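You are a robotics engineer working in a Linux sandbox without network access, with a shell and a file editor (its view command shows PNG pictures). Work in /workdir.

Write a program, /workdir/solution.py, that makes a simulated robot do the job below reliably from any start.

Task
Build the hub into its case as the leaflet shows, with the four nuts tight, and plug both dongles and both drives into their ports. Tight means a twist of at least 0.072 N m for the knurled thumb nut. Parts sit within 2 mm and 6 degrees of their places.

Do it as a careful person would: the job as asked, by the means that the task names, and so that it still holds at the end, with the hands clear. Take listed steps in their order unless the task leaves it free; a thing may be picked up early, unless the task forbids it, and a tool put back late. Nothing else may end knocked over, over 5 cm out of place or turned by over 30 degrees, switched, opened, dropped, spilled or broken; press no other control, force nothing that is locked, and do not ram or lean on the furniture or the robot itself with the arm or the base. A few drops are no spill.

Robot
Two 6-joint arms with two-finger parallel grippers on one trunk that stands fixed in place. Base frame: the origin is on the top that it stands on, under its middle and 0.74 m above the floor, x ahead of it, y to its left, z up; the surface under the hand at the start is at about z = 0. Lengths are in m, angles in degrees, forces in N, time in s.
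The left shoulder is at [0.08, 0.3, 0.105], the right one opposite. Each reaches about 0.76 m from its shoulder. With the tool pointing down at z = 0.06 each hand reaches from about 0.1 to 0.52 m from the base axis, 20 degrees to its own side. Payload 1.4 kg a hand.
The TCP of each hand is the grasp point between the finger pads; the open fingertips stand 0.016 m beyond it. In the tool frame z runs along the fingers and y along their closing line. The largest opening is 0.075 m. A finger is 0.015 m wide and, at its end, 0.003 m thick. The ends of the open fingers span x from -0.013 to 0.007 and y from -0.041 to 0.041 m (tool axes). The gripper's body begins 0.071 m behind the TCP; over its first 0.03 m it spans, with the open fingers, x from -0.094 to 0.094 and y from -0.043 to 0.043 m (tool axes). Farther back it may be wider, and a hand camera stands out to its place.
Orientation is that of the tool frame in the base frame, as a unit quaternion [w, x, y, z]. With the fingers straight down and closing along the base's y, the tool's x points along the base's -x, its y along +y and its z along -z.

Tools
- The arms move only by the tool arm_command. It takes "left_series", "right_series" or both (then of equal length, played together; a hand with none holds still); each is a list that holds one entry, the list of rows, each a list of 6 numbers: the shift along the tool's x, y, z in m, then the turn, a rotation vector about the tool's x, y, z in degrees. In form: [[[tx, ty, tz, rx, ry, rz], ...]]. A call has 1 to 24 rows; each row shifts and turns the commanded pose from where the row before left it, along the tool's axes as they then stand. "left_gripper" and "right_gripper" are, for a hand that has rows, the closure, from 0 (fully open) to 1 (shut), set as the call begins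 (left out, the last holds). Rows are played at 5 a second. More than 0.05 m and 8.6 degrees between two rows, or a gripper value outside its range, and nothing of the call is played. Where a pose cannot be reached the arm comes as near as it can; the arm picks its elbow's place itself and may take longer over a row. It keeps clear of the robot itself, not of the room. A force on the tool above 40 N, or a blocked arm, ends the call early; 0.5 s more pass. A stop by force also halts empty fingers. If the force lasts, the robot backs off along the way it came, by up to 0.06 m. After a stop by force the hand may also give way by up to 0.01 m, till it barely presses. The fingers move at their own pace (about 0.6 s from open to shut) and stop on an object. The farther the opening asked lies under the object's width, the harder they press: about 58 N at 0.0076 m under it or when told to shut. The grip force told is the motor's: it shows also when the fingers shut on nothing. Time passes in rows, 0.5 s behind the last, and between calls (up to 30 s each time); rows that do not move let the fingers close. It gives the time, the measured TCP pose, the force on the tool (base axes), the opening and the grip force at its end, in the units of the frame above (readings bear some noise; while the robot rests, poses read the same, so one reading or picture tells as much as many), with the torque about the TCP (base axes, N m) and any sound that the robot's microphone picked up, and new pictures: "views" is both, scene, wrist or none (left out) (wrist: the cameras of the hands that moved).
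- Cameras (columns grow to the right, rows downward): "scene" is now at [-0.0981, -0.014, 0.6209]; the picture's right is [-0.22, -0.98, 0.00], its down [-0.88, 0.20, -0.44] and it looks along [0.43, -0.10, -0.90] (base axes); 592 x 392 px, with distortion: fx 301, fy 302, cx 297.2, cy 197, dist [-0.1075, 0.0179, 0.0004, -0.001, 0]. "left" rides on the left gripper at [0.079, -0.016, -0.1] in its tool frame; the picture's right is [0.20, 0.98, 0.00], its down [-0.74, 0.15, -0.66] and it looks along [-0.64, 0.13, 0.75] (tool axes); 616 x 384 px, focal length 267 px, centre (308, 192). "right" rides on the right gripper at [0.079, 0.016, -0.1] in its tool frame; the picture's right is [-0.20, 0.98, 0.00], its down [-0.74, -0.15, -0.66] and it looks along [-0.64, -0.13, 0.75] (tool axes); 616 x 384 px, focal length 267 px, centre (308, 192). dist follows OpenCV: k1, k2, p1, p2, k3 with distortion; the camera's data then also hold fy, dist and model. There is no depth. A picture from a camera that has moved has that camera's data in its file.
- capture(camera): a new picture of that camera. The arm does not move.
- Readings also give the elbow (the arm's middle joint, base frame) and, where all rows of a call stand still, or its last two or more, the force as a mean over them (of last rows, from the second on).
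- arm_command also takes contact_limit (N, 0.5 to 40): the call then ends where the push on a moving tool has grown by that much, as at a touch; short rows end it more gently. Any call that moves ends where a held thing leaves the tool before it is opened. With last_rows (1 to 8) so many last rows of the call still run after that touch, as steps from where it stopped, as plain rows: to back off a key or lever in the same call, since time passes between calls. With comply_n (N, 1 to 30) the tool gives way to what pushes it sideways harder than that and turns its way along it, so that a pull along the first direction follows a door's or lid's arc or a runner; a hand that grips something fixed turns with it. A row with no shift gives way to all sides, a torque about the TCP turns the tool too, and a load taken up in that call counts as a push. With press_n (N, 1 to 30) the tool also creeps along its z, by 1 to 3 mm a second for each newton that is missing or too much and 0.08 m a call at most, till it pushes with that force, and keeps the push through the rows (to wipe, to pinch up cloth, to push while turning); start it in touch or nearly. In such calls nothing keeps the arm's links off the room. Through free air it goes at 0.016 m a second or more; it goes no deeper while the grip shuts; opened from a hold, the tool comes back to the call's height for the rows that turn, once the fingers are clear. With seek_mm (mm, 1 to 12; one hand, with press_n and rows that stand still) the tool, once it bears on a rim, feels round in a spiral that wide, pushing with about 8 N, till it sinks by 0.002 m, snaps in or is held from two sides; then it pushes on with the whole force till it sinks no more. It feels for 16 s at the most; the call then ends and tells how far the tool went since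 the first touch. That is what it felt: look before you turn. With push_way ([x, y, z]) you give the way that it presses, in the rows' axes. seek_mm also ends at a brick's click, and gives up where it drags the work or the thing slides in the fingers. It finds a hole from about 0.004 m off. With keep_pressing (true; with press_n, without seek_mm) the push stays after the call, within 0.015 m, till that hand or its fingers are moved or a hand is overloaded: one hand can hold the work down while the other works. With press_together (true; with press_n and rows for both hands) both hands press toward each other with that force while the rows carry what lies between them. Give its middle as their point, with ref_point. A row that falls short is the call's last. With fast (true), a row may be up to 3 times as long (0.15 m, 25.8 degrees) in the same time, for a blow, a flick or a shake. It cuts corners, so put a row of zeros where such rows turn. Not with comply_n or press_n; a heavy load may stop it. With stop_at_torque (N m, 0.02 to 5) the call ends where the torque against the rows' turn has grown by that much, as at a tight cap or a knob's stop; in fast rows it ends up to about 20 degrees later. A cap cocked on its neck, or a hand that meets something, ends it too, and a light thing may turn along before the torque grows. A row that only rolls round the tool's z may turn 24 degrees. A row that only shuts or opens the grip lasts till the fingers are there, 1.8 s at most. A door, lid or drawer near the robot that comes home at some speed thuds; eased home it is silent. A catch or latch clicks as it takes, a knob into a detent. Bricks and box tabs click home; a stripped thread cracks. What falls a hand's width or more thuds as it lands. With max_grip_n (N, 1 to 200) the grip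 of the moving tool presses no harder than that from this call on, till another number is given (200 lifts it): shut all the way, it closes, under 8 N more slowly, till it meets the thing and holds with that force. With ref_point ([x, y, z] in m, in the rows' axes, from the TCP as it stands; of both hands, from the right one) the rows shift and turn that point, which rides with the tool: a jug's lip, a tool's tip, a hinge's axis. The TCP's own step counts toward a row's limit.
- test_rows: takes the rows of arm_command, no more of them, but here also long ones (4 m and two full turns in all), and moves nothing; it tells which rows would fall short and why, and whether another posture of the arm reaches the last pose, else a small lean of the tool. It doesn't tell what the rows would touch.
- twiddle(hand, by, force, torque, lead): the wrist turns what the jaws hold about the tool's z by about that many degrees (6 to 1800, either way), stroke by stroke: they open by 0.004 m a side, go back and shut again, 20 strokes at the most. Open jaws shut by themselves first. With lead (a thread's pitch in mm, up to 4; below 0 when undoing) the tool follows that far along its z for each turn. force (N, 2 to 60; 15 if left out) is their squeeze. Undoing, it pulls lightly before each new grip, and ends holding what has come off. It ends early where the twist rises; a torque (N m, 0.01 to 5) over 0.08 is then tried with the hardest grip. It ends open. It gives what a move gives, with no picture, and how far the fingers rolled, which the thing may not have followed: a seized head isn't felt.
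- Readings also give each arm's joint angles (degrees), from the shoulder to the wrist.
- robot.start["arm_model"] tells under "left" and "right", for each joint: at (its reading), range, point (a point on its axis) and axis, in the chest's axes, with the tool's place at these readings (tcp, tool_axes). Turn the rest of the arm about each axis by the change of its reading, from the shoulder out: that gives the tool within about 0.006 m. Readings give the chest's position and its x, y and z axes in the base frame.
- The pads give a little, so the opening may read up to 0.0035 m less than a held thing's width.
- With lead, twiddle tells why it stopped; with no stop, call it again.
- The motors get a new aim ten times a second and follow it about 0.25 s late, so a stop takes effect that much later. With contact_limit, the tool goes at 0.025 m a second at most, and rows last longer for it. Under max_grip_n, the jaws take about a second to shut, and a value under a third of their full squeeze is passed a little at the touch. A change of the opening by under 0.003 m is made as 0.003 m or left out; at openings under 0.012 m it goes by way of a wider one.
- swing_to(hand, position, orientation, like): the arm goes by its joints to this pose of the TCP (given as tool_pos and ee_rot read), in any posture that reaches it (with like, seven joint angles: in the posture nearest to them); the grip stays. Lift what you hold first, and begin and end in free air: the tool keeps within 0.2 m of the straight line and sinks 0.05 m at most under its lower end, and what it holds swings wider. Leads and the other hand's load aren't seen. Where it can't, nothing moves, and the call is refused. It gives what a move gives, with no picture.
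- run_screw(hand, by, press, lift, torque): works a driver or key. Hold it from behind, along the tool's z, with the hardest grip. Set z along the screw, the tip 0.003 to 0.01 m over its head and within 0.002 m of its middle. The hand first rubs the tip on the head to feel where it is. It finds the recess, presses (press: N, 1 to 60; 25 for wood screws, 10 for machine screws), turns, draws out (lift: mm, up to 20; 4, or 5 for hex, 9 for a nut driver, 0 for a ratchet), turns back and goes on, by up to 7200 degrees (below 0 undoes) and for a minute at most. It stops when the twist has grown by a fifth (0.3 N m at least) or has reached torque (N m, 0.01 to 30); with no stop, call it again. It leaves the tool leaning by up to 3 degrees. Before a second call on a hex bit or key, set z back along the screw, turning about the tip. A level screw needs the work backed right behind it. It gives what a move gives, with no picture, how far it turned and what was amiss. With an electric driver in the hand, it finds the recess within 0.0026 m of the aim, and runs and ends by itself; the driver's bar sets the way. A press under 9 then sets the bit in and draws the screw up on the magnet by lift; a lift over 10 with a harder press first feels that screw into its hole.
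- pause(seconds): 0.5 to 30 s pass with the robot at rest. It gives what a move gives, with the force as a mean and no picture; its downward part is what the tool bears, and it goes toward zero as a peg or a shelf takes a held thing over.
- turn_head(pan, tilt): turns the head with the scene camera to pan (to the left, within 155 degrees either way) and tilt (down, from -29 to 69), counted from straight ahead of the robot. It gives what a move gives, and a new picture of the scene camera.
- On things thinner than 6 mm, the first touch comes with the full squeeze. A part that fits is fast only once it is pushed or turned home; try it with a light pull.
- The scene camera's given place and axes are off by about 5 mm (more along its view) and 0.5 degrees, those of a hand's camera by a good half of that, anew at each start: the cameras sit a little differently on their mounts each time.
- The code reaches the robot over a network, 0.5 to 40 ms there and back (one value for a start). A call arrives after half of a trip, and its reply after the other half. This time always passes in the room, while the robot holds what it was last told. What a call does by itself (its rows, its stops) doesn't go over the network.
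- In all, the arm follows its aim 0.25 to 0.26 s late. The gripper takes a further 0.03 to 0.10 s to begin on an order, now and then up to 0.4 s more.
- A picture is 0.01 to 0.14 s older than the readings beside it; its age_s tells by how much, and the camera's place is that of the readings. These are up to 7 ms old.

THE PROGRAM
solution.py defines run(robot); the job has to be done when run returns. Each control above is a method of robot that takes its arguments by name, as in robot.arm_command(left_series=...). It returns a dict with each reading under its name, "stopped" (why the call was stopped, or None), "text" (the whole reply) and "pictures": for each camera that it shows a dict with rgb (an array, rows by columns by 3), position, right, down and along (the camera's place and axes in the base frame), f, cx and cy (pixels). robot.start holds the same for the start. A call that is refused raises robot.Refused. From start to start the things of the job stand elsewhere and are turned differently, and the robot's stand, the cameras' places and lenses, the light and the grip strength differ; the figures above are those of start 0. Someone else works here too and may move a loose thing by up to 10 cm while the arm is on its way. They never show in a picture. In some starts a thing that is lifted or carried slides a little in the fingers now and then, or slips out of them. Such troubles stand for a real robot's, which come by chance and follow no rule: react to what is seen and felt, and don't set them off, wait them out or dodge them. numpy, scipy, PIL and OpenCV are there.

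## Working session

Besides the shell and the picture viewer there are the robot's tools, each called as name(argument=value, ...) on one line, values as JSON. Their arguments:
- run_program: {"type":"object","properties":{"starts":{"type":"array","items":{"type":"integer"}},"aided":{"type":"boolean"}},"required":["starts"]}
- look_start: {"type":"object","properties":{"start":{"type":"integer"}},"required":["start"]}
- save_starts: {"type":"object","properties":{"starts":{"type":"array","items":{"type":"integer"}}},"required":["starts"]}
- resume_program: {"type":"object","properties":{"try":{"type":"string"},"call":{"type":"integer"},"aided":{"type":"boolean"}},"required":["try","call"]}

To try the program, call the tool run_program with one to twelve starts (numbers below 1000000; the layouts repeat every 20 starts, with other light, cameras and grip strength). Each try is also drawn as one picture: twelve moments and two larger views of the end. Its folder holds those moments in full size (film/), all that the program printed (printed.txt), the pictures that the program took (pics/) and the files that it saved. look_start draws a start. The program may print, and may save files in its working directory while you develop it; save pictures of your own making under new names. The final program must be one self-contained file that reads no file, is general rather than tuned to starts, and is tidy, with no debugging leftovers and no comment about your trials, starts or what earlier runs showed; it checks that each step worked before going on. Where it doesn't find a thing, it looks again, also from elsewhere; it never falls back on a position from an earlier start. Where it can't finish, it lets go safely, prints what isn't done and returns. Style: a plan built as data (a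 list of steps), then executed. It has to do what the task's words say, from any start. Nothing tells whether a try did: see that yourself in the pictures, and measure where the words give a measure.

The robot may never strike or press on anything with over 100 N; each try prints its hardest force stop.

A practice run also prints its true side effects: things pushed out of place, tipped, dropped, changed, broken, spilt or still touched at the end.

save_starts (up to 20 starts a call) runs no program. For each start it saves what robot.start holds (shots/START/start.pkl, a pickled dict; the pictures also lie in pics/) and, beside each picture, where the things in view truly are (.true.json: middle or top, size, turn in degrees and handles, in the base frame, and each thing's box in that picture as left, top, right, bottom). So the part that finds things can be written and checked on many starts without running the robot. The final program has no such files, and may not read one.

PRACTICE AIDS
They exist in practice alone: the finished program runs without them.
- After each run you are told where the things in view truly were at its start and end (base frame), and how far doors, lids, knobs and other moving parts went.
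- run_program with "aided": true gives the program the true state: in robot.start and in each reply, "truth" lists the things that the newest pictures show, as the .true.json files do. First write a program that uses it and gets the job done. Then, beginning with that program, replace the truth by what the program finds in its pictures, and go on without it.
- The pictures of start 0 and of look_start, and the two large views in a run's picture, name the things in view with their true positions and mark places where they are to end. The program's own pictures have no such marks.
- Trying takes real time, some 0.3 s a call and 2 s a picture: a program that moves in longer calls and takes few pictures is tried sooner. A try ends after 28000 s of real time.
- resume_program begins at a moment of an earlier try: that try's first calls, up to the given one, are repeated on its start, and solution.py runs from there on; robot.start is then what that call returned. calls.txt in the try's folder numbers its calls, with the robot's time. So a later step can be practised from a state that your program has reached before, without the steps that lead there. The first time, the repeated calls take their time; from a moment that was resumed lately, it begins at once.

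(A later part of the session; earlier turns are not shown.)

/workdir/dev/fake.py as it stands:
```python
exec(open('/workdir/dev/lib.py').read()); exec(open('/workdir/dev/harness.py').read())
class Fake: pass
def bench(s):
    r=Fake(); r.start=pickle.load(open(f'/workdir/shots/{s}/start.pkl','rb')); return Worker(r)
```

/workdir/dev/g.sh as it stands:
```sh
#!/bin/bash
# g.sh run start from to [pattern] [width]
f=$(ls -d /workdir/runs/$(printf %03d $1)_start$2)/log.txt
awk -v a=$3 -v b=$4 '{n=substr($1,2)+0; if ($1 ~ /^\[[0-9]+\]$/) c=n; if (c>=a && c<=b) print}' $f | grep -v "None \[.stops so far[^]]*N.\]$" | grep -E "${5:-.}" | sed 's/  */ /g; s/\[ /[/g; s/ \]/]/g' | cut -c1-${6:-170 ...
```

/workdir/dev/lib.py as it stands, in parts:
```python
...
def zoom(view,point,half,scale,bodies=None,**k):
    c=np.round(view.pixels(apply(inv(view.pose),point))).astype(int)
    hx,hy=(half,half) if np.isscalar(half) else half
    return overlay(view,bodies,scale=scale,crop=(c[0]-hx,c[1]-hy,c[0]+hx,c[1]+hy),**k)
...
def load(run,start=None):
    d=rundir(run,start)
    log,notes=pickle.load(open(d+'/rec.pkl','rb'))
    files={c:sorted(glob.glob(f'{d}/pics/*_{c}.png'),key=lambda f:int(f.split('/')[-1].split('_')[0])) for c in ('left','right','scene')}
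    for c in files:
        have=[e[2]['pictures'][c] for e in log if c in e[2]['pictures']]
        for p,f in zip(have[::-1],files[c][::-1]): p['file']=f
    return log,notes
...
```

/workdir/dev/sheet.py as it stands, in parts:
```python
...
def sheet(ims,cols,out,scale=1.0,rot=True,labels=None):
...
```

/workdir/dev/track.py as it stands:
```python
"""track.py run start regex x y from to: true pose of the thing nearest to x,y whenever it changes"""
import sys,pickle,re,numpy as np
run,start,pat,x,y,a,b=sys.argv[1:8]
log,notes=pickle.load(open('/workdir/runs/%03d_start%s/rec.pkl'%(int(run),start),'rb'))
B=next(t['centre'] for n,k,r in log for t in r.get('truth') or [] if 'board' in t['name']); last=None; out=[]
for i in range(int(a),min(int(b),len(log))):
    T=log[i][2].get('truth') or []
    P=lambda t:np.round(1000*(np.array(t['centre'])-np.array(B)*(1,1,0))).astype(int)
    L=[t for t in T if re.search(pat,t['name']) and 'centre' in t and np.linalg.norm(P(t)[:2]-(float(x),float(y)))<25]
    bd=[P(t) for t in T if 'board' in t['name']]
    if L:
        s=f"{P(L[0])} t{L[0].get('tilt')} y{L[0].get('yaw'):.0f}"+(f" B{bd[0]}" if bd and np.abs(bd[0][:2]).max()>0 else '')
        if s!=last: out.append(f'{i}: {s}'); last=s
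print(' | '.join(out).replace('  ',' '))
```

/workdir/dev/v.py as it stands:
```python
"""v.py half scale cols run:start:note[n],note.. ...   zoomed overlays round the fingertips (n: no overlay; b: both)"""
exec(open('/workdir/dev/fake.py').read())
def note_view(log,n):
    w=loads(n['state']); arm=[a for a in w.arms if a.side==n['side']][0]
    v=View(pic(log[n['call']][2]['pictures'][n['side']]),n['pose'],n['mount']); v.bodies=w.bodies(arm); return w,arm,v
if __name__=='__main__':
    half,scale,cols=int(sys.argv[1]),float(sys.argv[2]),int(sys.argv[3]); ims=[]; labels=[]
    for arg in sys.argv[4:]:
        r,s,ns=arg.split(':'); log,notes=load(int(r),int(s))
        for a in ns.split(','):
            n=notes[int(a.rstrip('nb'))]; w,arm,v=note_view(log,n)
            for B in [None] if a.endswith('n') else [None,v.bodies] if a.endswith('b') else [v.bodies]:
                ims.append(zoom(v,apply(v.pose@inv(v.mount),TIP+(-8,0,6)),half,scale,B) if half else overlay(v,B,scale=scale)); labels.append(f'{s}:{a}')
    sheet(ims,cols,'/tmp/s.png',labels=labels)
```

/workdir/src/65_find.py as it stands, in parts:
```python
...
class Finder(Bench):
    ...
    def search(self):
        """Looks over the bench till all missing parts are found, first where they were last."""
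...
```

run_program(starts=[212,213,214,215,216,217,218,219,220,221,222,223], aided=true)

```text
start 212: the program ran to its end; ended at 2262 s after 1225 calls; force stops 0; side effects: none; picture: runs/045_start212/film.png
truly, at the start (base frame, m): soldered hub middle [0.271, 0.18, 0.028], turned -90.0 degrees; case cover middle [0.271, -0.09, 0.026], turned -90.0 degrees; knurled thumb nut middle [0.231, 0.127, 0.015], turned 30.0 degrees; short dongle middle [0.349, 0.155, 0.023], turned -90.0 degrees; long drive middle [0.337, -0.11, 0.023], turned -90.0 degrees; short dongle middle [0.349, -0.065, 0.023], turned -90.0 degrees; long drive middle [0.337, 0.2, 0.023], turned -90.0 degrees; yellow towel middle [0.261, 0.431, 0.022], its own corners [[0.313, 0.542, 0.007], [0.217, 0.53, 0.001], [0.2, 0.473, 0.009], [0.339, 0.339, 0.001]], 20% lying open; hub case leaflet middle [0.543, 0.069, 0.133], turned -91.0 degrees; teal t-shirt middle [0.218, -0.529, 0.046], its own corners (two of the hem, then the upper outer ends) [[0.119, -0.486, 0.002], [0.151, -0.505, 0.001], [0.121, -0.569, 0.03], [0.121, -0.554, 0.004]], the middle of its top edge [0.276, -0.55, 0.078], 12% lying open; case bottom middle [0.261, 0.045, 0.043], turned -90.0 degrees; case kit board middle [0.271, 0.045, 0.015], turned -90.0 degrees
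truly, at the end (base frame, m): soldered hub middle [0.261, 0.047, 0.044], turned -90.0 degrees; case cover middle [0.261, 0.047, 0.055], turned -90.0 degrees; short spacer middle [0.238, 0.024, 0.036], turned -64.0 degrees; long spacer middle [0.238, 0.024, 0.047], turned -127.0 degrees; long spacer middle [0.238, 0.071, 0.047], turned -99.0 degrees; knurled thumb nut middle [0.237, 0.024, 0.061], turned 45.0 degrees; knurled thumb nut middle [0.284, 0.07, 0.061], turned 2.0 degrees; knurled thumb nut middle [0.284, 0.024, 0.061], turned -160.0 degrees; knurled thumb nut middle [0.238, 0.071, 0.061], turned -120.0 degrees; short dongle middle [0.25, 0.082, 0.044], turned 179.0 degrees; long drive middle [0.273, 0.093, 0.044], turned 180.0 degrees; short dongle middle [0.273, 0.014, 0.044], turned 0.0 degrees; long drive middle [0.25, 0.002, 0.044], turned 0.0 degrees; teal t-shirt middle [0.218, -0.529, 0.046], its own corners (two of the hem, then the upper outer ends) [[0.119, -0.486, 0.002], [0.151, -0.505, 0.001], [0.121, -0.569, 0.03], [0.121, -0.554, 0.004]], the middle of its top edge [0.276, -0.55, 0.078], 12% lying open; yellow towel middle [0.261, 0.431, 0.022], its own corners [[0.313, 0.542, 0.007], [0.217, 0.53, 0.001], [0.2, 0.473, 0.009], [0.339, 0.339, 0.001]], 20% lying open; case bottom middle [0.261, 0.047, 0.043], turned -90.0 degrees
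[1151] STEP 17 plug_in blue drive [-11.85 -65.5   12.45]

start 213: the program ran to its end; ended at 2545 s after 1328 calls; force stops 0; side effects: none; picture: runs/045_start213/film.png
truly, at the start (base frame, m): soldered hub middle [0.371, 0.03, 0.028], turned -90.0 degrees; case cover middle [0.371, -0.24, 0.026], turned -90.0 degrees; long spacer middle [0.164, -0.258, 0.006], turned -30.0 degrees; knurled thumb nut middle [0.439, -0.163, 0.015], turned 142.0 degrees; knurled thumb nut middle [0.421, -0.038, 0.015], turned -92.0 degrees; knurled thumb nut middle [0.463, 0.15, 0.006], turned 149.0 degrees; knurled thumb nut middle [0.33, -0.268, 0.015], turned 166.0 degrees; short dongle middle [0.449, 0.005, 0.023], turned -90.0 degrees; long drive middle [0.437, -0.26, 0.023], turned -90.0 degrees; short dongle middle [0.449, -0.215, 0.023], turned -90.0 degrees; long drive middle [0.437, 0.05, 0.023], turned -90.0 degrees; yellow towel middle [0.361, 0.281, 0.022], its own corners [[0.413, 0.392, 0.007], [0.317, 0.38, 0.001], [0.3, 0.323, 0.009], [0.439, 0.189, 0.001]], 20% lying open; case bottom middle [0.361, -0.105, 0.043], turned -90.0 degrees; case kit board middle [0.371, -0.105, 0.015], turned -90.0 degrees; hub case leaflet middle [0.638, -0.082, 0.133], turned -90.0 degrees; teal t-shirt middle [0.318, -0.679, 0.046], its own corners (two of the hem, then the upper outer ends) [[0.219, -0.636, 0.002], [0.251, -0.655, 0.001], [0.221, -0.719, 0.03], [0.221, -0.704, 0.004]], the middle of its top edge [0.376, -0.7, 0.078], 12% lying open
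truly, at the end (base frame, m): soldered hub middle [0.36, -0.103, 0.044], turned -90.0 degrees; case cover middle [0.36, -0.103, 0.055], turned -90.0 degrees; long spacer middle [0.337, -0.126, 0.047], turned 33.0 degrees; short spacer middle [0.384, -0.08, 0.036], turned -65.0 degrees; long spacer middle [0.384, -0.126, 0.047], turned -45.0 degrees; short spacer middle [0.337, -0.079, 0.036], turned -30.0 degrees; long spacer middle [0.337, -0.079, 0.047], turned -123.0 degrees; long spacer middle [0.384, -0.079, 0.047], turned 110.0 degrees; knurled thumb nut middle [0.337, -0.079, 0.061], turned -176.0 degrees; knurled thumb nut middle [0.384, -0.126, 0.061], turned -23.0 degrees; knurled thumb nut middle [0.384, -0.08, 0.061], turned -90.0 degrees; knurled thumb nut middle [0.337, -0.126, 0.061], turned -126.0 degrees; short dongle middle [0.349, -0.069, 0.044], turned 180.0 degrees; long drive middle [0.372, -0.057, 0.044], turned 180.0 degrees; short dongle middle [0.372, -0.137, 0.044], turned 0.0 degrees; long drive middle [0.349, -0.149, 0.044], turned 0.0 degrees
[148] MISSING ['long spacer']
[236] RETRY the short spacer is not well taken
[392] RETRY the hand does not get down to the long spacer
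[919] RETRY the hand does not get down to the nut
[1251] STEP 17 plug_in blue drive [-11.85 -65.5   12.45]

start 214: the program ran to its end; ended at 2220 s after 1179 calls; force stops 0; side effects: none; picture: runs/045_start214/film.png
truly, at the start (base frame, m): soldered hub middle [0.371, 0.13, 0.028], turned -90.0 degrees; case cover middle [0.371, -0.14, 0.026], turned -90.0 degrees; knurled thumb nut middle [0.501, -0.167, 0.015], turned 68.0 degrees; knurled thumb nut middle [0.373, 0.188, 0.015], turned -108.0 degrees; short dongle middle [0.449, 0.105, 0.023], turned -90.0 degrees; long drive middle [0.437, -0.16, 0.023], turned -90.0 degrees; short dongle middle [0.449, -0.115, 0.023], turned -90.0 degrees; long drive middle [0.437, 0.15, 0.023], turned -90.0 degrees; yellow towel middle [0.361, 0.381, 0.022], its own corners [[0.413, 0.492, 0.007], [0.317, 0.48, 0.001], [0.3, 0.423, 0.009], [0.439, 0.289, 0.001]], 20% lying open; teal t-shirt middle [0.318, -0.579, 0.046], its own corners (two of the hem, then the upper outer ends) [[0.219, -0.536, 0.002], [0.251, -0.555, 0.001], [0.221, -0.619, 0.03], [0.221, -0.604, 0.004]], the middle of its top edge [0.376, -0.6, 0.078], 12% lying open; case bottom middle [0.361, -0.005, 0.043], turned -90.0 degrees; hub case leaflet middle [0.645, -0.106, 0.133], turned -91.0 degrees; case kit board middle [0.371, -0.005, 0.015], turned -90.0 degrees
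truly, at the end (base frame, m): soldered hub middle [0.361, -0.002, 0.044], turned -90.0 degrees; case cover middle [0.36, -0.003, 0.055], turned -90.0 degrees; long spacer middle [0.337, -0.026, 0.047], turned 155.0 degrees; short spacer middle [0.337, -0.026, 0.036], turned -154.0 degrees; long spacer middle [0.383, -0.026, 0.047], turned -179.0 degrees; knurled thumb nut middle [0.384, -0.026, 0.061], turned -48.0 degrees; knurled thumb nut middle [0.337, 0.021, 0.061], turned -123.0 degrees; knurled thumb nut middle [0.384, 0.02, 0.061], turned 59.0 degrees; knurled thumb nut middle [0.337, -0.026, 0.061], turned -108.0 degrees; short dongle middle [0.349, 0.031, 0.044], turned -180.0 degrees; long drive middle [0.372, 0.043, 0.044], turned -180.0 degrees; short dongle middle [0.373, -0.036, 0.044], turned 0.0 degrees; long drive middle [0.349, -0.048, 0.045], turned 0.0 degrees; teal t-shirt middle [0.318, -0.579, 0.046], its own corners (two of the hem, then the upper outer ends) [[0.219, -0.536, 0.002], [0.251, -0.555, 0.001], [0.221, -0.619, 0.03], [0.221, -0.604, 0.004]], the middle of its top edge [0.376, -0.6, 0.078], 12% lying open; yellow towel middle [0.361, 0.381, 0.022], its own corners [[0.413, 0.492, 0.007], [0.317, 0.48, 0.001], [0.3, 0.423, 0.009], [0.439, 0.289, 0.001]], 20% lying open; blue test lead middle [0.393, 0.82, 0.002]
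[1106] STEP 17 plug_in blue drive [-11.85 -65.5   12.45]

start 215: the program ran to its end; ended at 3223 s after 1302 calls; force stops 0; side effects: none; picture: runs/045_start215/film.png
truly, at the start (base frame, m): soldered hub middle [0.371, 0.13, 0.028], turned -90.0 degrees; case cover middle [0.371, -0.14, 0.026], turned -90.0 degrees; knurled thumb nut middle [0.328, 0.051, 0.015], turned -49.0 degrees; knurled thumb nut middle [0.402, 0.197, 0.015], turned -92.0 degrees; knurled thumb nut middle [0.442, -0.081, 0.015], turned -90.0 degrees; knurled thumb nut middle [0.358, -0.057, 0.015], turned -107.0 degrees; short dongle middle [0.449, 0.105, 0.023], turned -90.0 degrees; long drive middle [0.437, -0.16, 0.023], turned -90.0 degrees; short dongle middle [0.449, -0.115, 0.023], turned -90.0 degrees; long drive middle [0.437, 0.15, 0.023], turned -90.0 degrees; yellow towel middle [0.361, 0.381, 0.022], its own corners [[0.413, 0.492, 0.007], [0.317, 0.48, 0.001], [0.3, 0.423, 0.009], [0.439, 0.289, 0.001]], 20% lying open; teal t-shirt middle [0.318, -0.579, 0.046], its own corners (two of the hem, then the upper outer ends) [[0.219, -0.536, 0.002], [0.251, -0.555, 0.001], [0.221, -0.619, 0.03], [0.221, -0.604, 0.004]], the middle of its top edge [0.376, -0.6, 0.078], 12% lying open; case bottom middle [0.361, -0.005, 0.043], turned -90.0 degrees; case kit board middle [0.371, -0.005, 0.015], turned -90.0 degrees; hub case leaflet middle [0.642, 0.01, 0.133], turned -92.0 degrees
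truly, at the end (base frame, m): soldered hub middle [0.361, -0.005, 0.044], turned -90.0 degrees; case cover middle [0.371, -0.14, 0.026], turned -90.0 degrees; short spacer middle [0.385, 0.018, 0.036], turned -32.0 degrees; long spacer middle [0.337, -0.028, 0.047], turned 2.0 degrees; long spacer middle [0.384, -0.028, 0.047], turned -157.0 degrees; long spacer middle [0.338, 0.018, 0.048], turned 27.0 degrees; short spacer middle [0.338, 0.018, 0.036], turned -29.0 degrees; long spacer middle [0.215, -0.127, 0.007], turned 60.0 degrees; knurled thumb nut middle [0.328, 0.051, 0.015], turned -49.0 degrees; knurled thumb nut middle [0.358, -0.057, 0.015], turned -107.0 degrees; short dongle middle [0.449, 0.105, 0.023], turned -90.0 degrees; long drive middle [0.437, -0.16, 0.023], turned -90.0 degrees; short dongle middle [0.449, -0.115, 0.023], turned -90.0 degrees; long drive middle [0.437, 0.15, 0.023], turned -90.0 degrees; teal t-shirt middle [0.318, -0.579, 0.046], its own corners (two of the hem, then the upper outer ends) [[0.219, -0.536, 0.002], [0.251, -0.555, 0.001], [0.221, -0.619, 0.03], [0.221, -0.604, 0.004]], the middle of its top edge [0.376, -0.6, 0.078], 12% lying open; yellow towel middle [0.361, 0.381, 0.022], its own corners [[0.413, 0.492, 0.007], [0.317, 0.48, 0.001], [0.3, 0.423, 0.009], [0.439, 0.289, 0.001]], 20% lying open
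[734] RETRY the long spacer is not to be found
[883] RETRY the long spacer is not to be found
[1014] RETRY the long spacer is not to be found
[1155] RETRY the long spacer is not to be found
[1297] RETRY the long spacer is not to be found
[1302] ENDED the long spacer is not to be found
[373] STEP 8 stack long spacer [23.4 23.4 15.6]

start 216: the program ran to its end; ended at 2286 s after 1208 calls; force stops 0; side effects: none; picture: runs/045_start216/film.png
truly, at the start (base frame, m): soldered hub middle [0.321, 0.08, 0.028], turned -90.0 degrees; case cover middle [0.321, -0.19, 0.026], turned -90.0 degrees; knurled thumb nut middle [0.28, 0.089, 0.015], turned 135.0 degrees; knurled thumb nut middle [0.373, -0.054, 0.015], turned -2.0 degrees; knurled thumb nut middle [0.467, -0.097, 0.015], turned 168.0 degrees; knurled thumb nut middle [0.316, -0.263, 0.015], turned -172.0 degrees; short dongle middle [0.399, 0.055, 0.023], turned -90.0 degrees; long drive middle [0.387, -0.21, 0.023], turned -90.0 degrees; short dongle middle [0.399, -0.165, 0.023], turned -90.0 degrees; long drive middle [0.387, 0.1, 0.023], turned -90.0 degrees; yellow towel middle [0.311, 0.331, 0.022], its own corners [[0.363, 0.442, 0.007], [0.267, 0.43, 0.001], [0.25, 0.373, 0.009], [0.389, 0.239, 0.001]], 20% lying open; case bottom middle [0.311, -0.055, 0.043], turned -90.0 degrees; case kit board middle [0.321, -0.055, 0.015], turned -90.0 degrees; hub case leaflet middle [0.586, -0.055, 0.133], turned -90.0 degrees; teal t-shirt middle [0.268, -0.629, 0.046], its own corners (two of the hem, then the upper outer ends) [[0.169, -0.586, 0.002], [0.201, -0.605, 0.001], [0.171, -0.669, 0.03], [0.171, -0.654, 0.004]], the middle of its top edge [0.326, -0.65, 0.078],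 12% lying open
truly, at the end (base frame, m): soldered hub middle [0.31, -0.056, 0.044], turned -90.0 degrees; case cover middle [0.311, -0.056, 0.055], turned -90.0 degrees; long spacer middle [0.287, -0.032, 0.047], turned 114.0 degrees; short spacer middle [0.334, -0.033, 0.036], turned -109.0 degrees; long spacer middle [0.334, -0.032, 0.047], turned 26.0 degrees; short spacer middle [0.287, -0.033, 0.036], turned -17.0 degrees; long spacer middle [0.334, -0.079, 0.047], turned 6.0 degrees; knurled thumb nut middle [0.334, -0.079, 0.061], turned -136.0 degrees; knurled thumb nut middle [0.287, -0.033, 0.061], turned 59.0 degrees; knurled thumb nut middle [0.334, -0.033, 0.061], turned 99.0 degrees; knurled thumb nut middle [0.287, -0.079, 0.061], turned -78.0 degrees; short dongle middle [0.299, -0.022, 0.044], turned 180.0 degrees; long drive middle [0.323, -0.01, 0.044], turned 180.0 degrees; short dongle middle [0.323, -0.089, 0.044], turned 0.0 degrees; long drive middle [0.299, -0.102, 0.044], turned 1.0 degrees; yellow towel middle [0.311, 0.331, 0.022], its own corners [[0.363, 0.442, 0.007], [0.267, 0.43, 0.001], [0.25, 0.373, 0.009], [0.389, 0.239, 0.001]], 20% lying open
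[317] RETRY the hand does not get down to the long spacer
[1126] STEP 17 plug_in blue drive [-11.85 -65.5   12.45]

start 217: the program ran to its end; ended at 2341 s after 1246 calls; force stops 0; side effects: none; picture: runs/045_start217/film.png
truly, at the start (base frame, m): soldered hub middle [0.271, 0.18, 0.028], turned -90.0 degrees; case cover middle [0.271, -0.09, 0.026], turned -90.0 degrees; knurled thumb nut middle [0.399, 0.208, 0.015], turned -152.0 degrees; short dongle middle [0.349, 0.155, 0.023], turned -90.0 degrees; long drive middle [0.337, -0.11, 0.023], turned -90.0 degrees; short dongle middle [0.349, -0.065, 0.023], turned -90.0 degrees; long drive middle [0.337, 0.2, 0.023], turned -90.0 degrees; yellow towel middle [0.261, 0.431, 0.022], its own corners [[0.313, 0.542, 0.007], [0.217, 0.53, 0.001], [0.2, 0.473, 0.009], [0.339, 0.339, 0.001]], 20% lying open; hub case leaflet middle [0.543, 0.1, 0.133], turned -89.0 degrees; teal t-shirt middle [0.218, -0.529, 0.046], its own corners (two of the hem, then the upper outer ends) [[0.119, -0.486, 0.002], [0.151, -0.505, 0.001], [0.121, -0.569, 0.03], [0.121, -0.554, 0.004]], the middle of its top edge [0.276, -0.55, 0.078], 12% lying open; case bottom middle [0.261, 0.045, 0.043], turned -90.0 degrees; case kit board middle [0.271, 0.045, 0.015], turned -90.0 degrees
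truly, at the end (base frame, m): soldered hub middle [0.261, 0.045, 0.044], turned -90.0 degrees; case cover middle [0.261, 0.045, 0.055], turned -90.0 degrees; short spacer middle [0.237, 0.068, 0.036], turned -166.0 degrees; long spacer middle [0.238, 0.069, 0.047], turned -177.0 degrees; knurled thumb nut middle [0.237, 0.068, 0.061], turned -80.0 degrees; short dongle middle [0.249, 0.079, 0.044], turned -180.0 degrees; long drive middle [0.272, 0.091, 0.044], turned -180.0 degrees; short dongle middle [0.273, 0.011, 0.044], turned 0.0 degrees; long drive middle [0.249, -0.001, 0.044], turned 0.0 degrees; teal t-shirt middle [0.218, -0.529, 0.046], its own corners (two of the hem, then the upper outer ends) [[0.119, -0.486, 0.002], [0.151, -0.505, 0.001], [0.121, -0.569, 0.03], [0.121, -0.554, 0.004]], the middle of its top edge [0.276, -0.55, 0.078], 12% lying open; yellow towel middle [0.261, 0.431, 0.022], its own corners [[0.313, 0.542, 0.007], [0.217, 0.53, 0.001], [0.2, 0.473, 0.009], [0.339, 0.339, 0.001]], 20% lying open; case bottom middle [0.261, 0.045, 0.043], turned -90.0 degrees
[724] RETRY the nut is not where it was
[1180] STEP 17 plug_in blue drive [-11.85 -65.5   12.45]

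start 218: the program ran to its end; ended at 2351 s after 1214 calls; force stops 0; side effects: none; picture: runs/045_start218/film.png
truly, at the start (base frame, m): soldered hub middle [0.371, 0.13, 0.028], turned -90.0 degrees; case cover middle [0.371, -0.14, 0.026], turned -90.0 degrees; knurled thumb nut middle [0.368, 0.21, 0.015], turned -85.0 degrees; knurled thumb nut middle [0.433, -0.212, 0.015], turned 46.0 degrees; short dongle middle [0.449, 0.105, 0.023], turned -90.0 degrees; long drive middle [0.437, -0.16, 0.023], turned -90.0 degrees; short dongle middle [0.449, -0.115, 0.023], turned -90.0 degrees; long drive middle [0.437, 0.15, 0.023], turned -90.0 degrees; yellow towel middle [0.361, 0.381, 0.022], its own corners [[0.413, 0.492, 0.007], [0.317, 0.48, 0.001], [0.3, 0.423, 0.009], [0.439, 0.289, 0.001]], 20% lying open; teal t-shirt middle [0.318, -0.579, 0.046], its own corners (two of the hem, then the upper outer ends) [[0.219, -0.536, 0.002], [0.251, -0.555, 0.001], [0.221, -0.619, 0.03], [0.221, -0.604, 0.004]], the middle of its top edge [0.376, -0.6, 0.078], 12% lying open; case bottom middle [0.361, -0.005, 0.043], turned -90.0 degrees; case kit board middle [0.371, -0.005, 0.015], turned -90.0 degrees; hub case leaflet middle [0.642, -0.04, 0.133], turned -90.0 degrees
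truly, at the end (base frame, m): soldered hub middle [0.361, -0.006, 0.044], turned -90.0 degrees; case cover middle [0.361, -0.006, 0.055], turned -90.0 degrees; long spacer middle [0.337, -0.029, 0.047], turned 140.0 degrees; short spacer middle [0.337, -0.029, 0.036], turned -133.0 degrees; long spacer middle [0.384, -0.029, 0.047], turned 90.0 degrees; knurled thumb nut middle [0.337, -0.029, 0.061], turned 105.0 degrees; knurled thumb nut middle [0.384, -0.029, 0.061], turned 173.0 degrees; short dongle middle [0.349, 0.028, 0.044], turned 180.0 degrees; long drive middle [0.373, 0.04, 0.044], turned 180.0 degrees; short dongle middle [0.373, -0.039, 0.044], turned 0.0 degrees; long drive middle [0.349, -0.052, 0.045], turned 0.0 degrees; teal t-shirt middle [0.318, -0.579, 0.046], its own corners (two of the hem, then the upper outer ends) [[0.219, -0.536, 0.002], [0.251, -0.555, 0.001], [0.221, -0.619, 0.03], [0.221, -0.604, 0.004]], the middle of its top edge [0.376, -0.6, 0.078], 12% lying open; yellow towel middle [0.361, 0.381, 0.022], its own corners [[0.413, 0.492, 0.007], [0.317, 0.48, 0.001], [0.3, 0.423, 0.009], [0.439, 0.289, 0.001]], 20% lying open; blue test lead middle [0.393, 0.82, 0.002]
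[1153] STEP 17 plug_in blue drive [-11.85 -65.5   12.45]

start 219: the program ran to its end; ended at 2275 s after 1191 calls; force stops 0; side effects: none; picture: runs/045_start219/film.png
truly, at the start (base frame, m): soldered hub middle [0.371, 0.23, 0.028], turned -90.0 degrees; case cover middle [0.371, -0.04, 0.026], turned -90.0 degrees; knurled thumb nut middle [0.411, 0.322, 0.006], turned 0.0 degrees; knurled thumb nut middle [0.425, 0.15, 0.015], turned -168.0 degrees; short dongle middle [0.449, 0.205, 0.023], turned -90.0 degrees; long drive middle [0.437, -0.06, 0.023], turned -90.0 degrees; short dongle middle [0.449, -0.015, 0.023], turned -90.0 degrees; long drive middle [0.437, 0.25, 0.023], turned -90.0 degrees; teal t-shirt middle [0.318, -0.479, 0.046], its own corners (two of the hem, then the upper outer ends) [[0.219, -0.436, 0.002], [0.251, -0.455, 0.001], [0.221, -0.519, 0.03], [0.221, -0.504, 0.004]], the middle of its top edge [0.376, -0.5, 0.078], 12% lying open; yellow towel middle [0.361, 0.481, 0.022], its own corners [[0.413, 0.592, 0.007], [0.317, 0.58, 0.001], [0.3, 0.523, 0.009], [0.439, 0.389, 0.001]], 20% lying open; case bottom middle [0.361, 0.095, 0.043], turned -90.0 degrees; case kit board middle [0.371, 0.095, 0.015], turned -90.0 degrees; hub case leaflet middle [0.636, 0.095, 0.133], turned -90.0 degrees
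truly, at the end (base frame, m): soldered hub middle [0.361, 0.096, 0.044], turned -90.0 degrees; case cover middle [0.361, 0.095, 0.055], turned -90.0 degrees; short spacer middle [0.338, 0.072, 0.036], turned -154.0 degrees; long spacer middle [0.338, 0.073, 0.047], turned 30.0 degrees; knurled thumb nut middle [0.338, 0.119, 0.061], turned -137.0 degrees; knurled thumb nut middle [0.338, 0.072, 0.061], turned 104.0 degrees; short dongle middle [0.349, 0.13, 0.044], turned 180.0 degrees; long drive middle [0.373, 0.142, 0.044], turned 180.0 degrees; short dongle middle [0.373, 0.062, 0.044], turned 0.0 degrees; long drive middle [0.35, 0.05, 0.044], turned 0.0 degrees; teal t-shirt middle [0.318, -0.479, 0.046], its own corners (two of the hem, then the upper outer ends) [[0.219, -0.436, 0.002], [0.251, -0.455, 0.001], [0.221, -0.519, 0.03], [0.221, -0.504, 0.004]], the middle of its top edge [0.376, -0.5, 0.078], 12% lying open; yellow towel middle [0.361, 0.481, 0.022], its own corners [[0.413, 0.592, 0.007], [0.317, 0.58, 0.001], [0.3, 0.523, 0.009], [0.439, 0.389, 0.001]], 20% lying open; case bottom middle [0.361, 0.096, 0.043], turned -90.0 degrees; case kit board middle [0.371, 0.096, 0.015], turned -90.0 degrees
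[1122] STEP 17 plug_in blue drive [-11.85 -65.5   12.45]

start 220: the program ran to its end; ended at 2224 s after 1211 calls; force stops 0; side effects: none; picture: runs/045_start220/film.png
truly, at the start (base frame, m): soldered hub middle [0.321, 0.18, 0.028], turned -90.0 degrees; case cover middle [0.321, -0.09, 0.026], turned -90.0 degrees; knurled thumb nut middle [0.428, 0.233, 0.015], turned 5.0 degrees; knurled thumb nut middle [0.441, 0.162, 0.015], turned -59.0 degrees; short dongle middle [0.399, 0.155, 0.023], turned -90.0 degrees; long drive middle [0.387, -0.11, 0.023], turned -90.0 degrees; short dongle middle [0.399, -0.065, 0.023], turned -90.0 degrees; long drive middle [0.387, 0.2, 0.023], turned -90.0 degrees; yellow towel middle [0.311, 0.431, 0.022], its own corners [[0.363, 0.542, 0.007], [0.267, 0.53, 0.001], [0.25, 0.473, 0.009], [0.389, 0.339, 0.001]], 20% lying open; teal t-shirt middle [0.268, -0.529, 0.046], its own corners (two of the hem, then the upper outer ends) [[0.169, -0.486, 0.002], [0.201, -0.505, 0.001], [0.171, -0.569, 0.03], [0.171, -0.554, 0.004]], the middle of its top edge [0.326, -0.55, 0.078], 12% lying open; case bottom middle [0.311, 0.045, 0.043], turned -90.0 degrees; case kit board middle [0.321, 0.045, 0.015], turned -90.0 degrees; hub case leaflet middle [0.593, 0.047, 0.133], turned -91.0 degrees
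truly, at the end (base frame, m): soldered hub middle [0.311, 0.043, 0.044], turned -90.0 degrees; case cover middle [0.311, 0.043, 0.055], turned -90.0 degrees; long spacer middle [0.334, 0.067, 0.047], turned 11.0 degrees; knurled thumb nut middle [0.287, 0.02, 0.061], turned -15.0 degrees; short dongle middle [0.299, 0.077, 0.044], turned -180.0 degrees; long drive middle [0.323, 0.089, 0.044], turned -180.0 degrees; short dongle middle [0.323, 0.01, 0.044], turned 0.0 degrees; long drive middle [0.3, -0.003, 0.044], turned 0.0 degrees; teal t-shirt middle [0.268, -0.529, 0.046], its own corners (two of the hem, then the upper outer ends) [[0.169, -0.486, 0.002], [0.201, -0.505, 0.001], [0.171, -0.569, 0.03], [0.171, -0.554, 0.004]], the middle of its top edge [0.326, -0.55, 0.078], 12% lying open; yellow towel middle [0.311, 0.431, 0.022], its own corners [[0.363, 0.542, 0.007], [0.267, 0.53, 0.001], [0.25, 0.473, 0.009], [0.389, 0.339, 0.001]], 20% lying open; case bottom middle [0.311, 0.044, 0.043], turned -90.0 degrees
[333] RETRY the hand does not get down to the long spacer
[1145] STEP 17 plug_in blue drive [-11.85 -65.5   12.45]

start 221: the program ran to its end; ended at 2288 s after 1227 calls; force stops 0; side effects: none; picture: runs/045_start221/film.png
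truly, at the start (base frame, m): soldered hub middle [0.371, 0.23, 0.028], turned -90.0 degrees; case cover middle [0.371, -0.04, 0.026], turned -90.0 degrees; knurled thumb nut middle [0.405, -0.131, 0.006], turned 0.0 degrees; knurled thumb nut middle [0.348, 0.01, 0.015], turned 174.0 degrees; knurled thumb nut middle [0.328, 0.192, 0.015], turned -82.0 degrees; short dongle middle [0.449, 0.205, 0.023], turned -90.0 degrees; long drive middle [0.437, -0.06, 0.023], turned -90.0 degrees; short dongle middle [0.449, -0.015, 0.023], turned -90.0 degrees; long drive middle [0.437, 0.25, 0.023], turned -90.0 degrees; yellow towel middle [0.361, 0.481, 0.022], its own corners [[0.413, 0.592, 0.007], [0.317, 0.58, 0.001], [0.3, 0.523, 0.009], [0.439, 0.389, 0.001]], 20% lying open; teal t-shirt middle [0.318, -0.479, 0.046], its own corners (two of the hem, then the upper outer ends) [[0.219, -0.436, 0.002], [0.251, -0.455, 0.001], [0.221, -0.519, 0.03], [0.221, -0.504, 0.004]], the middle of its top edge [0.376, -0.5, 0.078], 12% lying open; case bottom middle [0.361, 0.095, 0.043], turned -90.0 degrees; case kit board middle [0.371, 0.095, 0.015], turned -90.0 degrees; hub case leaflet middle [0.645, 0.082, 0.133], turned -91.0 degrees
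truly, at the end (base frame, m): soldered hub middle [0.36, 0.094, 0.044], turned -89.0 degrees; case cover middle [0.36, 0.094, 0.055], turned -89.0 degrees; long spacer middle [0.337, 0.071, 0.047], turned -67.0 degrees; short spacer middle [0.337, 0.071, 0.036], turned -160.0 degrees; knurled thumb nut middle [0.383, 0.071, 0.061], turned 96.0 degrees; knurled thumb nut middle [0.383, 0.118, 0.061], turned -174.0 degrees; knurled thumb nut middle [0.337, 0.118, 0.061], turned -146.0 degrees; knurled thumb nut middle [0.337, 0.071, 0.061], turned -78.0 degrees; short dongle middle [0.348, 0.128, 0.044], turned -179.0 degrees; long drive middle [0.372, 0.14, 0.044], turned -179.0 degrees; short dongle middle [0.373, 0.06, 0.044], turned 1.0 degrees; long drive middle [0.349, 0.048, 0.045], turned 0.0 degrees; teal t-shirt middle [0.318, -0.479, 0.046], its own corners (two of the hem, then the upper outer ends) [[0.219, -0.436, 0.002], [0.251, -0.455, 0.001], [0.221, -0.519, 0.03], [0.221, -0.504, 0.004]], the middle of its top edge [0.376, -0.5, 0.078], 12% lying open; yellow towel middle [0.361, 0.481, 0.022], its own corners [[0.413, 0.592, 0.007], [0.317, 0.58, 0.001], [0.3, 0.523, 0.009], [0.439, 0.389, 0.001]], 20% lying open; case bottom middle [0.36, 0.094, 0.043], turned -90.0 degrees; case kit board middle [0.37, 0.095, 0.015], turned -90.0 degrees
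[863] RETRY the hand does not get down to the nut
[1163] STEP 17 plug_in blue drive [-11.85 -65.5   12.45]

start 222: the program ran to its end; ended at 2297 s after 1216 calls; force stops 0; side effects: none; picture: runs/045_start222/film.png
truly, at the start (base frame, m): soldered hub middle [0.321, 0.08, 0.028], turned -90.0 degrees; case cover middle [0.321, -0.19, 0.026], turned -90.0 degrees; knurled thumb nut middle [0.463, -0.164, 0.015], turned -32.0 degrees; knurled thumb nut middle [0.439, 0.161, 0.015], turned 110.0 degrees; short dongle middle [0.399, 0.055, 0.023], turned -90.0 degrees; long drive middle [0.387, -0.21, 0.023], turned -90.0 degrees; short dongle middle [0.399, -0.165, 0.023], turned -90.0 degrees; long drive middle [0.387, 0.1, 0.023], turned -90.0 degrees; yellow towel middle [0.311, 0.331, 0.022], its own corners [[0.363, 0.442, 0.007], [0.267, 0.43, 0.001], [0.25, 0.373, 0.009], [0.389, 0.239, 0.001]], 20% lying open; case bottom middle [0.311, -0.055, 0.043], turned -90.0 degrees; case kit board middle [0.321, -0.055, 0.015], turned -90.0 degrees; hub case leaflet middle [0.597, -0.032, 0.133], turned -90.0 degrees; teal t-shirt middle [0.268, -0.629, 0.046], its own corners (two of the hem, then the upper outer ends) [[0.169, -0.586, 0.002], [0.201, -0.605, 0.001], [0.171, -0.669, 0.03], [0.171, -0.654, 0.004]], the middle of its top edge [0.326, -0.65, 0.078], 12% lying open
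truly, at the end (base frame, m): soldered hub middle [0.31, -0.055, 0.044], turned -90.0 degrees; case cover middle [0.31, -0.055, 0.055], turned -90.0 degrees; long spacer middle [0.287, -0.078, 0.047], turned -55.0 degrees; short spacer middle [0.333, -0.032, 0.036], turned -29.0 degrees; long spacer middle [0.334, -0.079, 0.047], turned 158.0 degrees; short spacer middle [0.287, -0.032, 0.036], turned 24.0 degrees; long spacer middle [0.287, -0.032, 0.047], turned 1.0 degrees; long spacer middle [0.333, -0.032, 0.047], turned 21.0 degrees; knurled thumb nut middle [0.287, -0.032, 0.061], turned -32.0 degrees; knurled thumb nut middle [0.287, -0.079, 0.061], turned -166.0 degrees; knurled thumb nut middle [0.333, -0.032, 0.061], turned 90.0 degrees; knurled thumb nut middle [0.333, -0.079, 0.061], turned 45.0 degrees; short dongle middle [0.298, -0.022, 0.044], turned -180.0 degrees; long drive middle [0.322, -0.009, 0.044], turned -180.0 degrees; short dongle middle [0.322, -0.089, 0.044], turned 0.0 degrees; long drive middle [0.299, -0.101, 0.044], turned 0.0 degrees
[1154] STEP 17 plug_in blue drive [-11.85 -65.5   12.45]

start 223: the program ran to its end; ended at 2678 s after 1381 calls; force stops 0; side effects: none; picture: runs/045_start223/film.png
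truly, at the start (base frame, m): soldered hub middle [0.371, 0.08, 0.028], turned -90.0 degrees; case cover middle [0.371, -0.19, 0.026], turned -90.0 degrees; knurled thumb nut middle [0.389, -0.108, 0.015], turned -18.0 degrees; short dongle middle [0.449, 0.055, 0.023], turned -90.0 degrees; long drive middle [0.437, -0.21, 0.023], turned -90.0 degrees; short dongle middle [0.449, -0.165, 0.023], turned -90.0 degrees; long drive middle [0.437, 0.1, 0.023], turned -90.0 degrees; yellow towel middle [0.361, 0.331, 0.022], its own corners [[0.413, 0.442, 0.007], [0.317, 0.43, 0.001], [0.3, 0.373, 0.009], [0.439, 0.239, 0.001]], 20% lying open; case bottom middle [0.361, -0.055, 0.043], turned -90.0 degrees; case kit board middle [0.371, -0.055, 0.015], turned -90.0 degrees; teal t-shirt middle [0.318, -0.629, 0.046], its own corners (two of the hem, then the upper outer ends) [[0.219, -0.586, 0.002], [0.251, -0.605, 0.001], [0.221, -0.669, 0.03], [0.221, -0.654, 0.004]], the middle of its top edge [0.376, -0.65, 0.078], 12% lying open; hub case leaflet middle [0.64, -0.036, 0.133], turned -89.0 degrees
truly, at the end (base frame, m): soldered hub middle [0.36, -0.053, 0.044], turned -90.0 degrees; case cover middle [0.36, -0.053, 0.055], turned -90.0 degrees; long spacer middle [0.337, -0.076, 0.047], turned 9.0 degrees; short spacer middle [0.383, -0.029, 0.036], turned -124.0 degrees; long spacer middle [0.383, -0.076, 0.047], turned -22.0 degrees; short spacer middle [0.337, -0.029, 0.036], turned -49.0 degrees; long spacer middle [0.337, -0.029, 0.047], turned 113.0 degrees; long spacer middle [0.384, -0.029, 0.047], turned 100.0 degrees; knurled thumb nut middle [0.383, -0.076, 0.061], turned 134.0 degrees; knurled thumb nut middle [0.384, -0.029, 0.061], turned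 42.0 degrees; knurled thumb nut middle [0.337, -0.076, 0.061], turned -30.0 degrees; knurled thumb nut middle [0.337, -0.029, 0.061], turned -32.0 degrees; short dongle middle [0.349, -0.019, 0.044], turned -180.0 degrees; long drive middle [0.372, -0.007, 0.044], turned -180.0 degrees; short dongle middle [0.372, -0.087, 0.044], turned 0.0 degrees; long drive middle [0.349, -0.099, 0.045], turned 0.0 degrees
[383] RETRY the nut is not where it was
[1293] STEP 17 plug_in blue drive [-11.85 -65.5   12.45]
```

```bash
cd /workdir; dev/g.sh 45 215 0 620 'identify long|pick long|RETRY|MISSING|STEP [4-8]|TROUBLE' 170 | head -50; python dev/track.py 45 215 'long spacer' -156 -122 0 1300 | cut -c1-600
```

```text
[49] identify long spacer [-81.18 -23.86 16.25] 1.06 0.0 [-79. -22.75 16.25] 0.0
[56] identify long spacer [-199.57 -42.26 6.05] 1.0 0.0 [-193.45 -40.48 6.05] 0.0
[63] identify long spacer [-119.23 -48.35 16.25] 1.2 0.0 [-116.17 -47.1 16.25] 0.0
[69] identify long spacer [-159.86 -122.66 6.05] 0.55
[173] MISSING ['long spacer']
[271] STEP 4 stack hub [0. 0. 8.8]
[293] STEP 5 stack long spacer [-23.4 -23.4 15.6]
[293] pick long spacer right [-193.45 -40.48 6.05] lean 0.0 yaw,tilt [75. 10.] -> [-33.4 -23.4 47.1] [150. 10.] merit -3.69
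[324] STEP 6 stack long spacer [-23.4 23.4 15.6]
[324] pick long spacer right [-116.17 -47.1 16.25] lean 0.0 yaw,tilt [60. 10.] -> [-33.4 23.4 47.1] [90. 10.] merit -3.53
[344] STEP 7 stack long spacer [23.4 -23.4 15.6]
[344] pick long spacer right [-79. -22.75 16.25] lean 0.0 yaw,tilt [45. 10.] -> [13.4 -23.4 47.1] [-0. 10.] merit -3.88
[373] STEP 8 stack long spacer [23.4 23.4 15.6]
[384] identify long spacer [-158.46 -124.81 6.05] 0.55
[437] TROUBLE in find : the long spacer is not to be found
[437] RETRY the long spacer is not to be found
[452] identify long spacer [-157.42 -122.73 6.05] 0.55
[507] identify long spacer [157. 207.77 6.05] 0.55
[514] identify long spacer [157.21 181.72 6.05] 0.55
[522] identify long spacer [156.53 60.4 6.05] 0.55
[529] identify long spacer [156.77 146.43 6.05] 0.55
[537] identify long spacer [156.91 156.44 6.05] 0.55
[544] identify long spacer [157.36 134.04 6.05] 0.55
[560] identify long spacer [-155.55 -121.27 6.05] 0.55
[609] TROUBLE in find : the long spacer is not to be found
[609] RETRY the long spacer is not to be found
32: [-156 -123  7] t43 y61 | 199: [-156 -122  7] t42 y61 | 299: [-156 -122  7] t41 y61 | 314: [-156 -122  7] t42 y61 | 316: [-156 -122  7] t41 y61 | 377: [-156 -122  7] t41 y60
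```

```bash
cd /workdir; cat > /tmp/a.py <<'E'
import re,glob,numpy as np
for d in sorted(glob.glob('/workdir/runs/045_start*')):
    L=open(d+'/log.txt').read().split('\n'); step=0; out={}
    for l in L:
        m=re.search(r'STEP (\d+)',l)
        if m: step=int(m.group(1))
        if 10<=step<14:
            o=out.setdefault(step,[])
            if 'INJECT' in l: o.append('I')
            if re.search(r'peck [-\d]',l): o.append('p')
            m=re.search(r'blocked \[(.*?)\] ([\d.]+)',l)
            if m: o.append(m.group(2)+'z'+'%.1f'%float(m.group(1).split()[2]))
            if 'tight' in l: o.append('T'+l.split()[-1])
            if 'RETRY' in l: o.append('R')
    print(d[-3:],' | '.join(' '.join(v) for v in out.values()))
E
python /tmp/a.py; grep -h ' pulled ' runs/045_start*/log.txt | awk '{print $3}' | sort | uniq -c; grep -h ' sits ' runs/045_start*/log.txt | sed 's/.*sits \[//; s/\] miss \[/ /; s/\] reach//' | python -c "
import sys,numpy as np
A=np.loadtxt(sys.stdin); n=np.linalg.norm(A[:,:3],axis=1); print(len(A),'sits',np.percentile(n,[50,90,99,100]),'missz',np.percentile(A[:,5],[0,1,10,50,90,99,100]),'reach',np.percentile(A[:,6],[50,90,100]))"
```

```text
212 p 0.09z-1.1 T64 | p 0.12z-0.5 T65 | I p 2.64z-1.6 0.16z-0.4 T64 | I p 2.75z-1.5 0.16z-0.0 T63
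213 p 0.18z-0.7 T63 | p 0.73z-0.7 T67 | I p 3.23z-1.7 0.04z-0.3 T67 | R I p 3.16z-2.0 0.08z-0.8 T63
214 p 0.17z-0.8 T63 | p 0.21z0.0 T64 | I p 3.88z-2.0 0.32z-0.7 T63 | I p 0.11z-1.0 T64
215 
216 p 0.23z-0.9 T64 | p 0.45z-0.8 T63 | I p 2.69z-1.8 2.39z-1.9 0.56z0.5 T63 | I p 3.27z-2.1 2.03z-1.4 0.36z0.7 T65
217 p 0.47z-0.9 T67 | p 0.23z-1.4 T64 | R I p 0.4z-2.5 T67 | I p 2.59z-2.0 0.16z-0.9 T65
218 p 0.14z-1.2 T63 | p 0.12z-0.6 T64 | I p 0.15z-1.0 T66 | I p 3.82z-1.4 2.81z-1.7 0.11z-0.9 T64
219 p 0.18z-1.0 T63 | p 0.23z-0.2 T65 | I p 0.33z-1.0 T64 | I p 2.48z-1.8 0.21z-0.4 T64
220 p 0.15z-1.3 T67 | p 0.31z-0.7 T64 | I p 2.48z-1.8 1.33z-1.9 0.17z-1.5 T63 | I p 0.26z-0.8 T64
221 p 0.25z-0.2 T66 | p 0.33z0.1 T63 | I p 3.13z-2.7 2.52z-1.4 0.4z-0.4 T64 | R I p 2.97z-2.2 0.08z-0.6 T66
222 p 0.36z-0.8 T63 | p 0.22z-0.4 T63 | I p 0.07z-2.1 T63 | I p 3.64z-2.8 3.35z-1.8 0.12z-1.2 T65
223 R p 0.17z-0.8 T65 | p 0.47z-0.8 T64 | I p 2.61z-1.5 0.26z-0.8 T63 | I p 3.04z-1.2 0.05z-0.9 T63
     58 0
233 sits [1.08300508 2.16306255 3.26917959 4.40397548] missz [-1.24   -0.824  -0.148   0.73    1.62    2.3408  2.44  ] reach [350.61  458.776 524.31 ]
```

```bash
cd /workdir; dev/g.sh 45 215 60 70 'look' 100; dev/g.sh 45 215 375 385 'look' 100; cat > /tmp/a.py <<'E'
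exec(open('/workdir/dev/v.py').read().split("if __name__")[0])
import re
log,notes=load(45,215); ims=[]
L=open('/workdir/runs/045_start215/log.txt').read().split('\n'); ks=[]
for i,l in enumerate(L):
    if 'identify long spacer [-15' in l:
        ks+=[int(re.search(r'note (\d+)',x).group(1)) for x in L[i-3:i] if 'look' in x]
print(ks)
for k in ks[:12]:
    w,arm,v=note_view(log,notes[k]); ims.append(zoom(v,np.array([-156,-122,7.]),30,5,None))
sheet(ims,4,'/tmp/s.png',labels=[str(k) for k in ks[:12]])
print([t for e in log[:80] for t in e[2].get('truth') or [] if 'long spacer' in t['name'] and t['tilt']>20][:1])
E
python /tmp/a.py; grep -l "" runs/0*_start{15,35,55,75,95}/log.txt 2>/dev/null
```

```text
[61] look right note 16 placed share 0.85 n 581 [-0.02 -0.03 -0.01 -0.03 0.17 0.08] [-0.02 0.01 0. 0
[63] look right note 17 placed share 0.85 n 581 [-0.03 -0.09 0.14 -0.01 0.09 0.03] [0. 0.01 0. 0. 0.
[65] look right note 18 placed share 0.66 n 520 [-0.24 0.15 0.39 0.1 -0.04 0.11] [0.12 0.16 0. 0. 0.
[67] look right note 19 placed share 0.93 n 592 [-0.49 -0.15 -0.56 -0.08 0.02 0.] [0.2 -0.21 0. 0. 0
[69] look right note 20 placed share 0.63 n 740 [0.15 0.28 -0.24 0.06 0.01 0.03] [0.17 -0.09 0. 0. 0
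[377] look right note 137 placed share 0.86 n 527 [0.06 -0.27 -0.26 0.05 0.03 0.06] [0.13 -0.06 0. 0
[379] look right note 138 placed share 0.8 n 179 [-0.04 0.08 0.06 -0.09 -0.07 -0.01] [0. 0. 0. 0. 0.
[382] look right note 139 placed share 0.67 n 534 [-0.16 -0.04 0.34 -0.07 -0.07 -0.24] [-0.1 0.25 0.
[384] look right note 140 placed share 0.82 n 410 [0.44 -0.02 0.07 0.05 0.07 0.04] [0. 0. 0. 0. 0. 0
[18, 19, 20, 138, 139, 140, 165, 166, 167, 207, 208, 209, 231, 232, 233, 257, 258, 259, 281, 282, 283, 312, 313, 314, 341, 342, 343, 363, 364, 365, 390, 391, 392, 412, 413, 414, 438, 439, 440, 463, 464, 465]
[{'name': 'long spacer', 'centre': [0.215, -0.128, 0.007], 'size': [0.008, 0.008, 0.012], 'yaw': 61.0, 'tilt': 43, 'foot_top_z': [-0.001, 0.014]}]
runs/034_start35/log.txt
runs/035_start35/log.txt
runs/036_start35/log.txt
runs/037_start35/log.txt
runs/038_start35/log.txt
```

View /tmp/s.png

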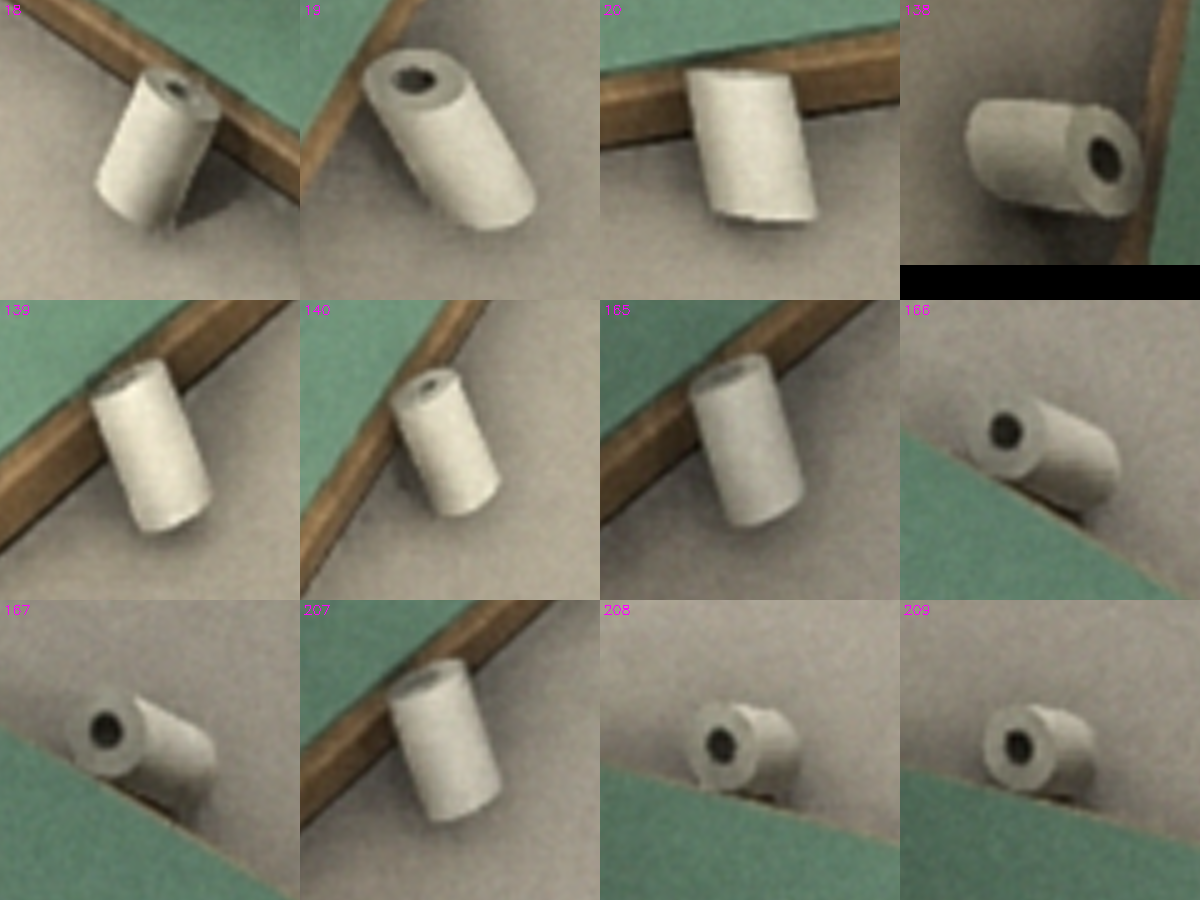

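```bash
cd /workdir; cat > /tmp/a.py <<'E'
import pickle,glob,numpy as np,re
seen={}
for f in sorted(glob.glob('/workdir/runs/0[34]*/rec.pkl')):
    try: log,notes=pickle.load(open(f,'rb'))
    except Exception: continue
    s=int(f.split('start')[1].split('/')[0])
    B=[t['centre'] for t in log[0][2].get('truth') or [] if 'board' in t['name']]
    if not B or 'MISSING' not in open(f.replace('rec.pkl','log.txt')).read() or open(f.replace('rec.pkl','log.txt')).read().split('MISSING')[0].count('\n')<20: continue
    for e in log[:130]:
        for t in e[2].get('truth') or []:
            if re.search('nut|spacer',t['name']) and 8<t['tilt']%90<82:
                p=np.round(1000*(np.array(t['centre'])-np.array(B[0])*(1,1,0)))
                seen.setdefault((s%20,t['name'][-10:],int(p[0]//15),int(p[1]//15)),{})[s]=(p.astype(int).tolist(),t['tilt'])
for k in sorted(seen): print(k[:2],seen[k])
E
python /tmp/a.py | cut -c1-260; python dev/track.py 38 35 'long spacer' -156 -122 0 200 | cut -c1-200
```

```text
(9, ' thumb nut') {29: ([-7, 231, 6], 56), 69: ([-7, 231, 6], 56), 209: ([-7, 231, 6], 56)}
(15, 'ong spacer') {35: ([-156, -123, 7], 43), 215: ([-156, -123, 7], 43)}
33: [-156 -123  7] t43 y61 | 58: [-156 -122  7] t43 y61 | 63: [-156 -123  7] t43 y61 | 104: [-156 -123  7] t44 y61 | 108: [-156 -123  7] t43 y61 | 122: [-156 -123  7] t44 y61 | 124: [-156 -123  7] t43
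```

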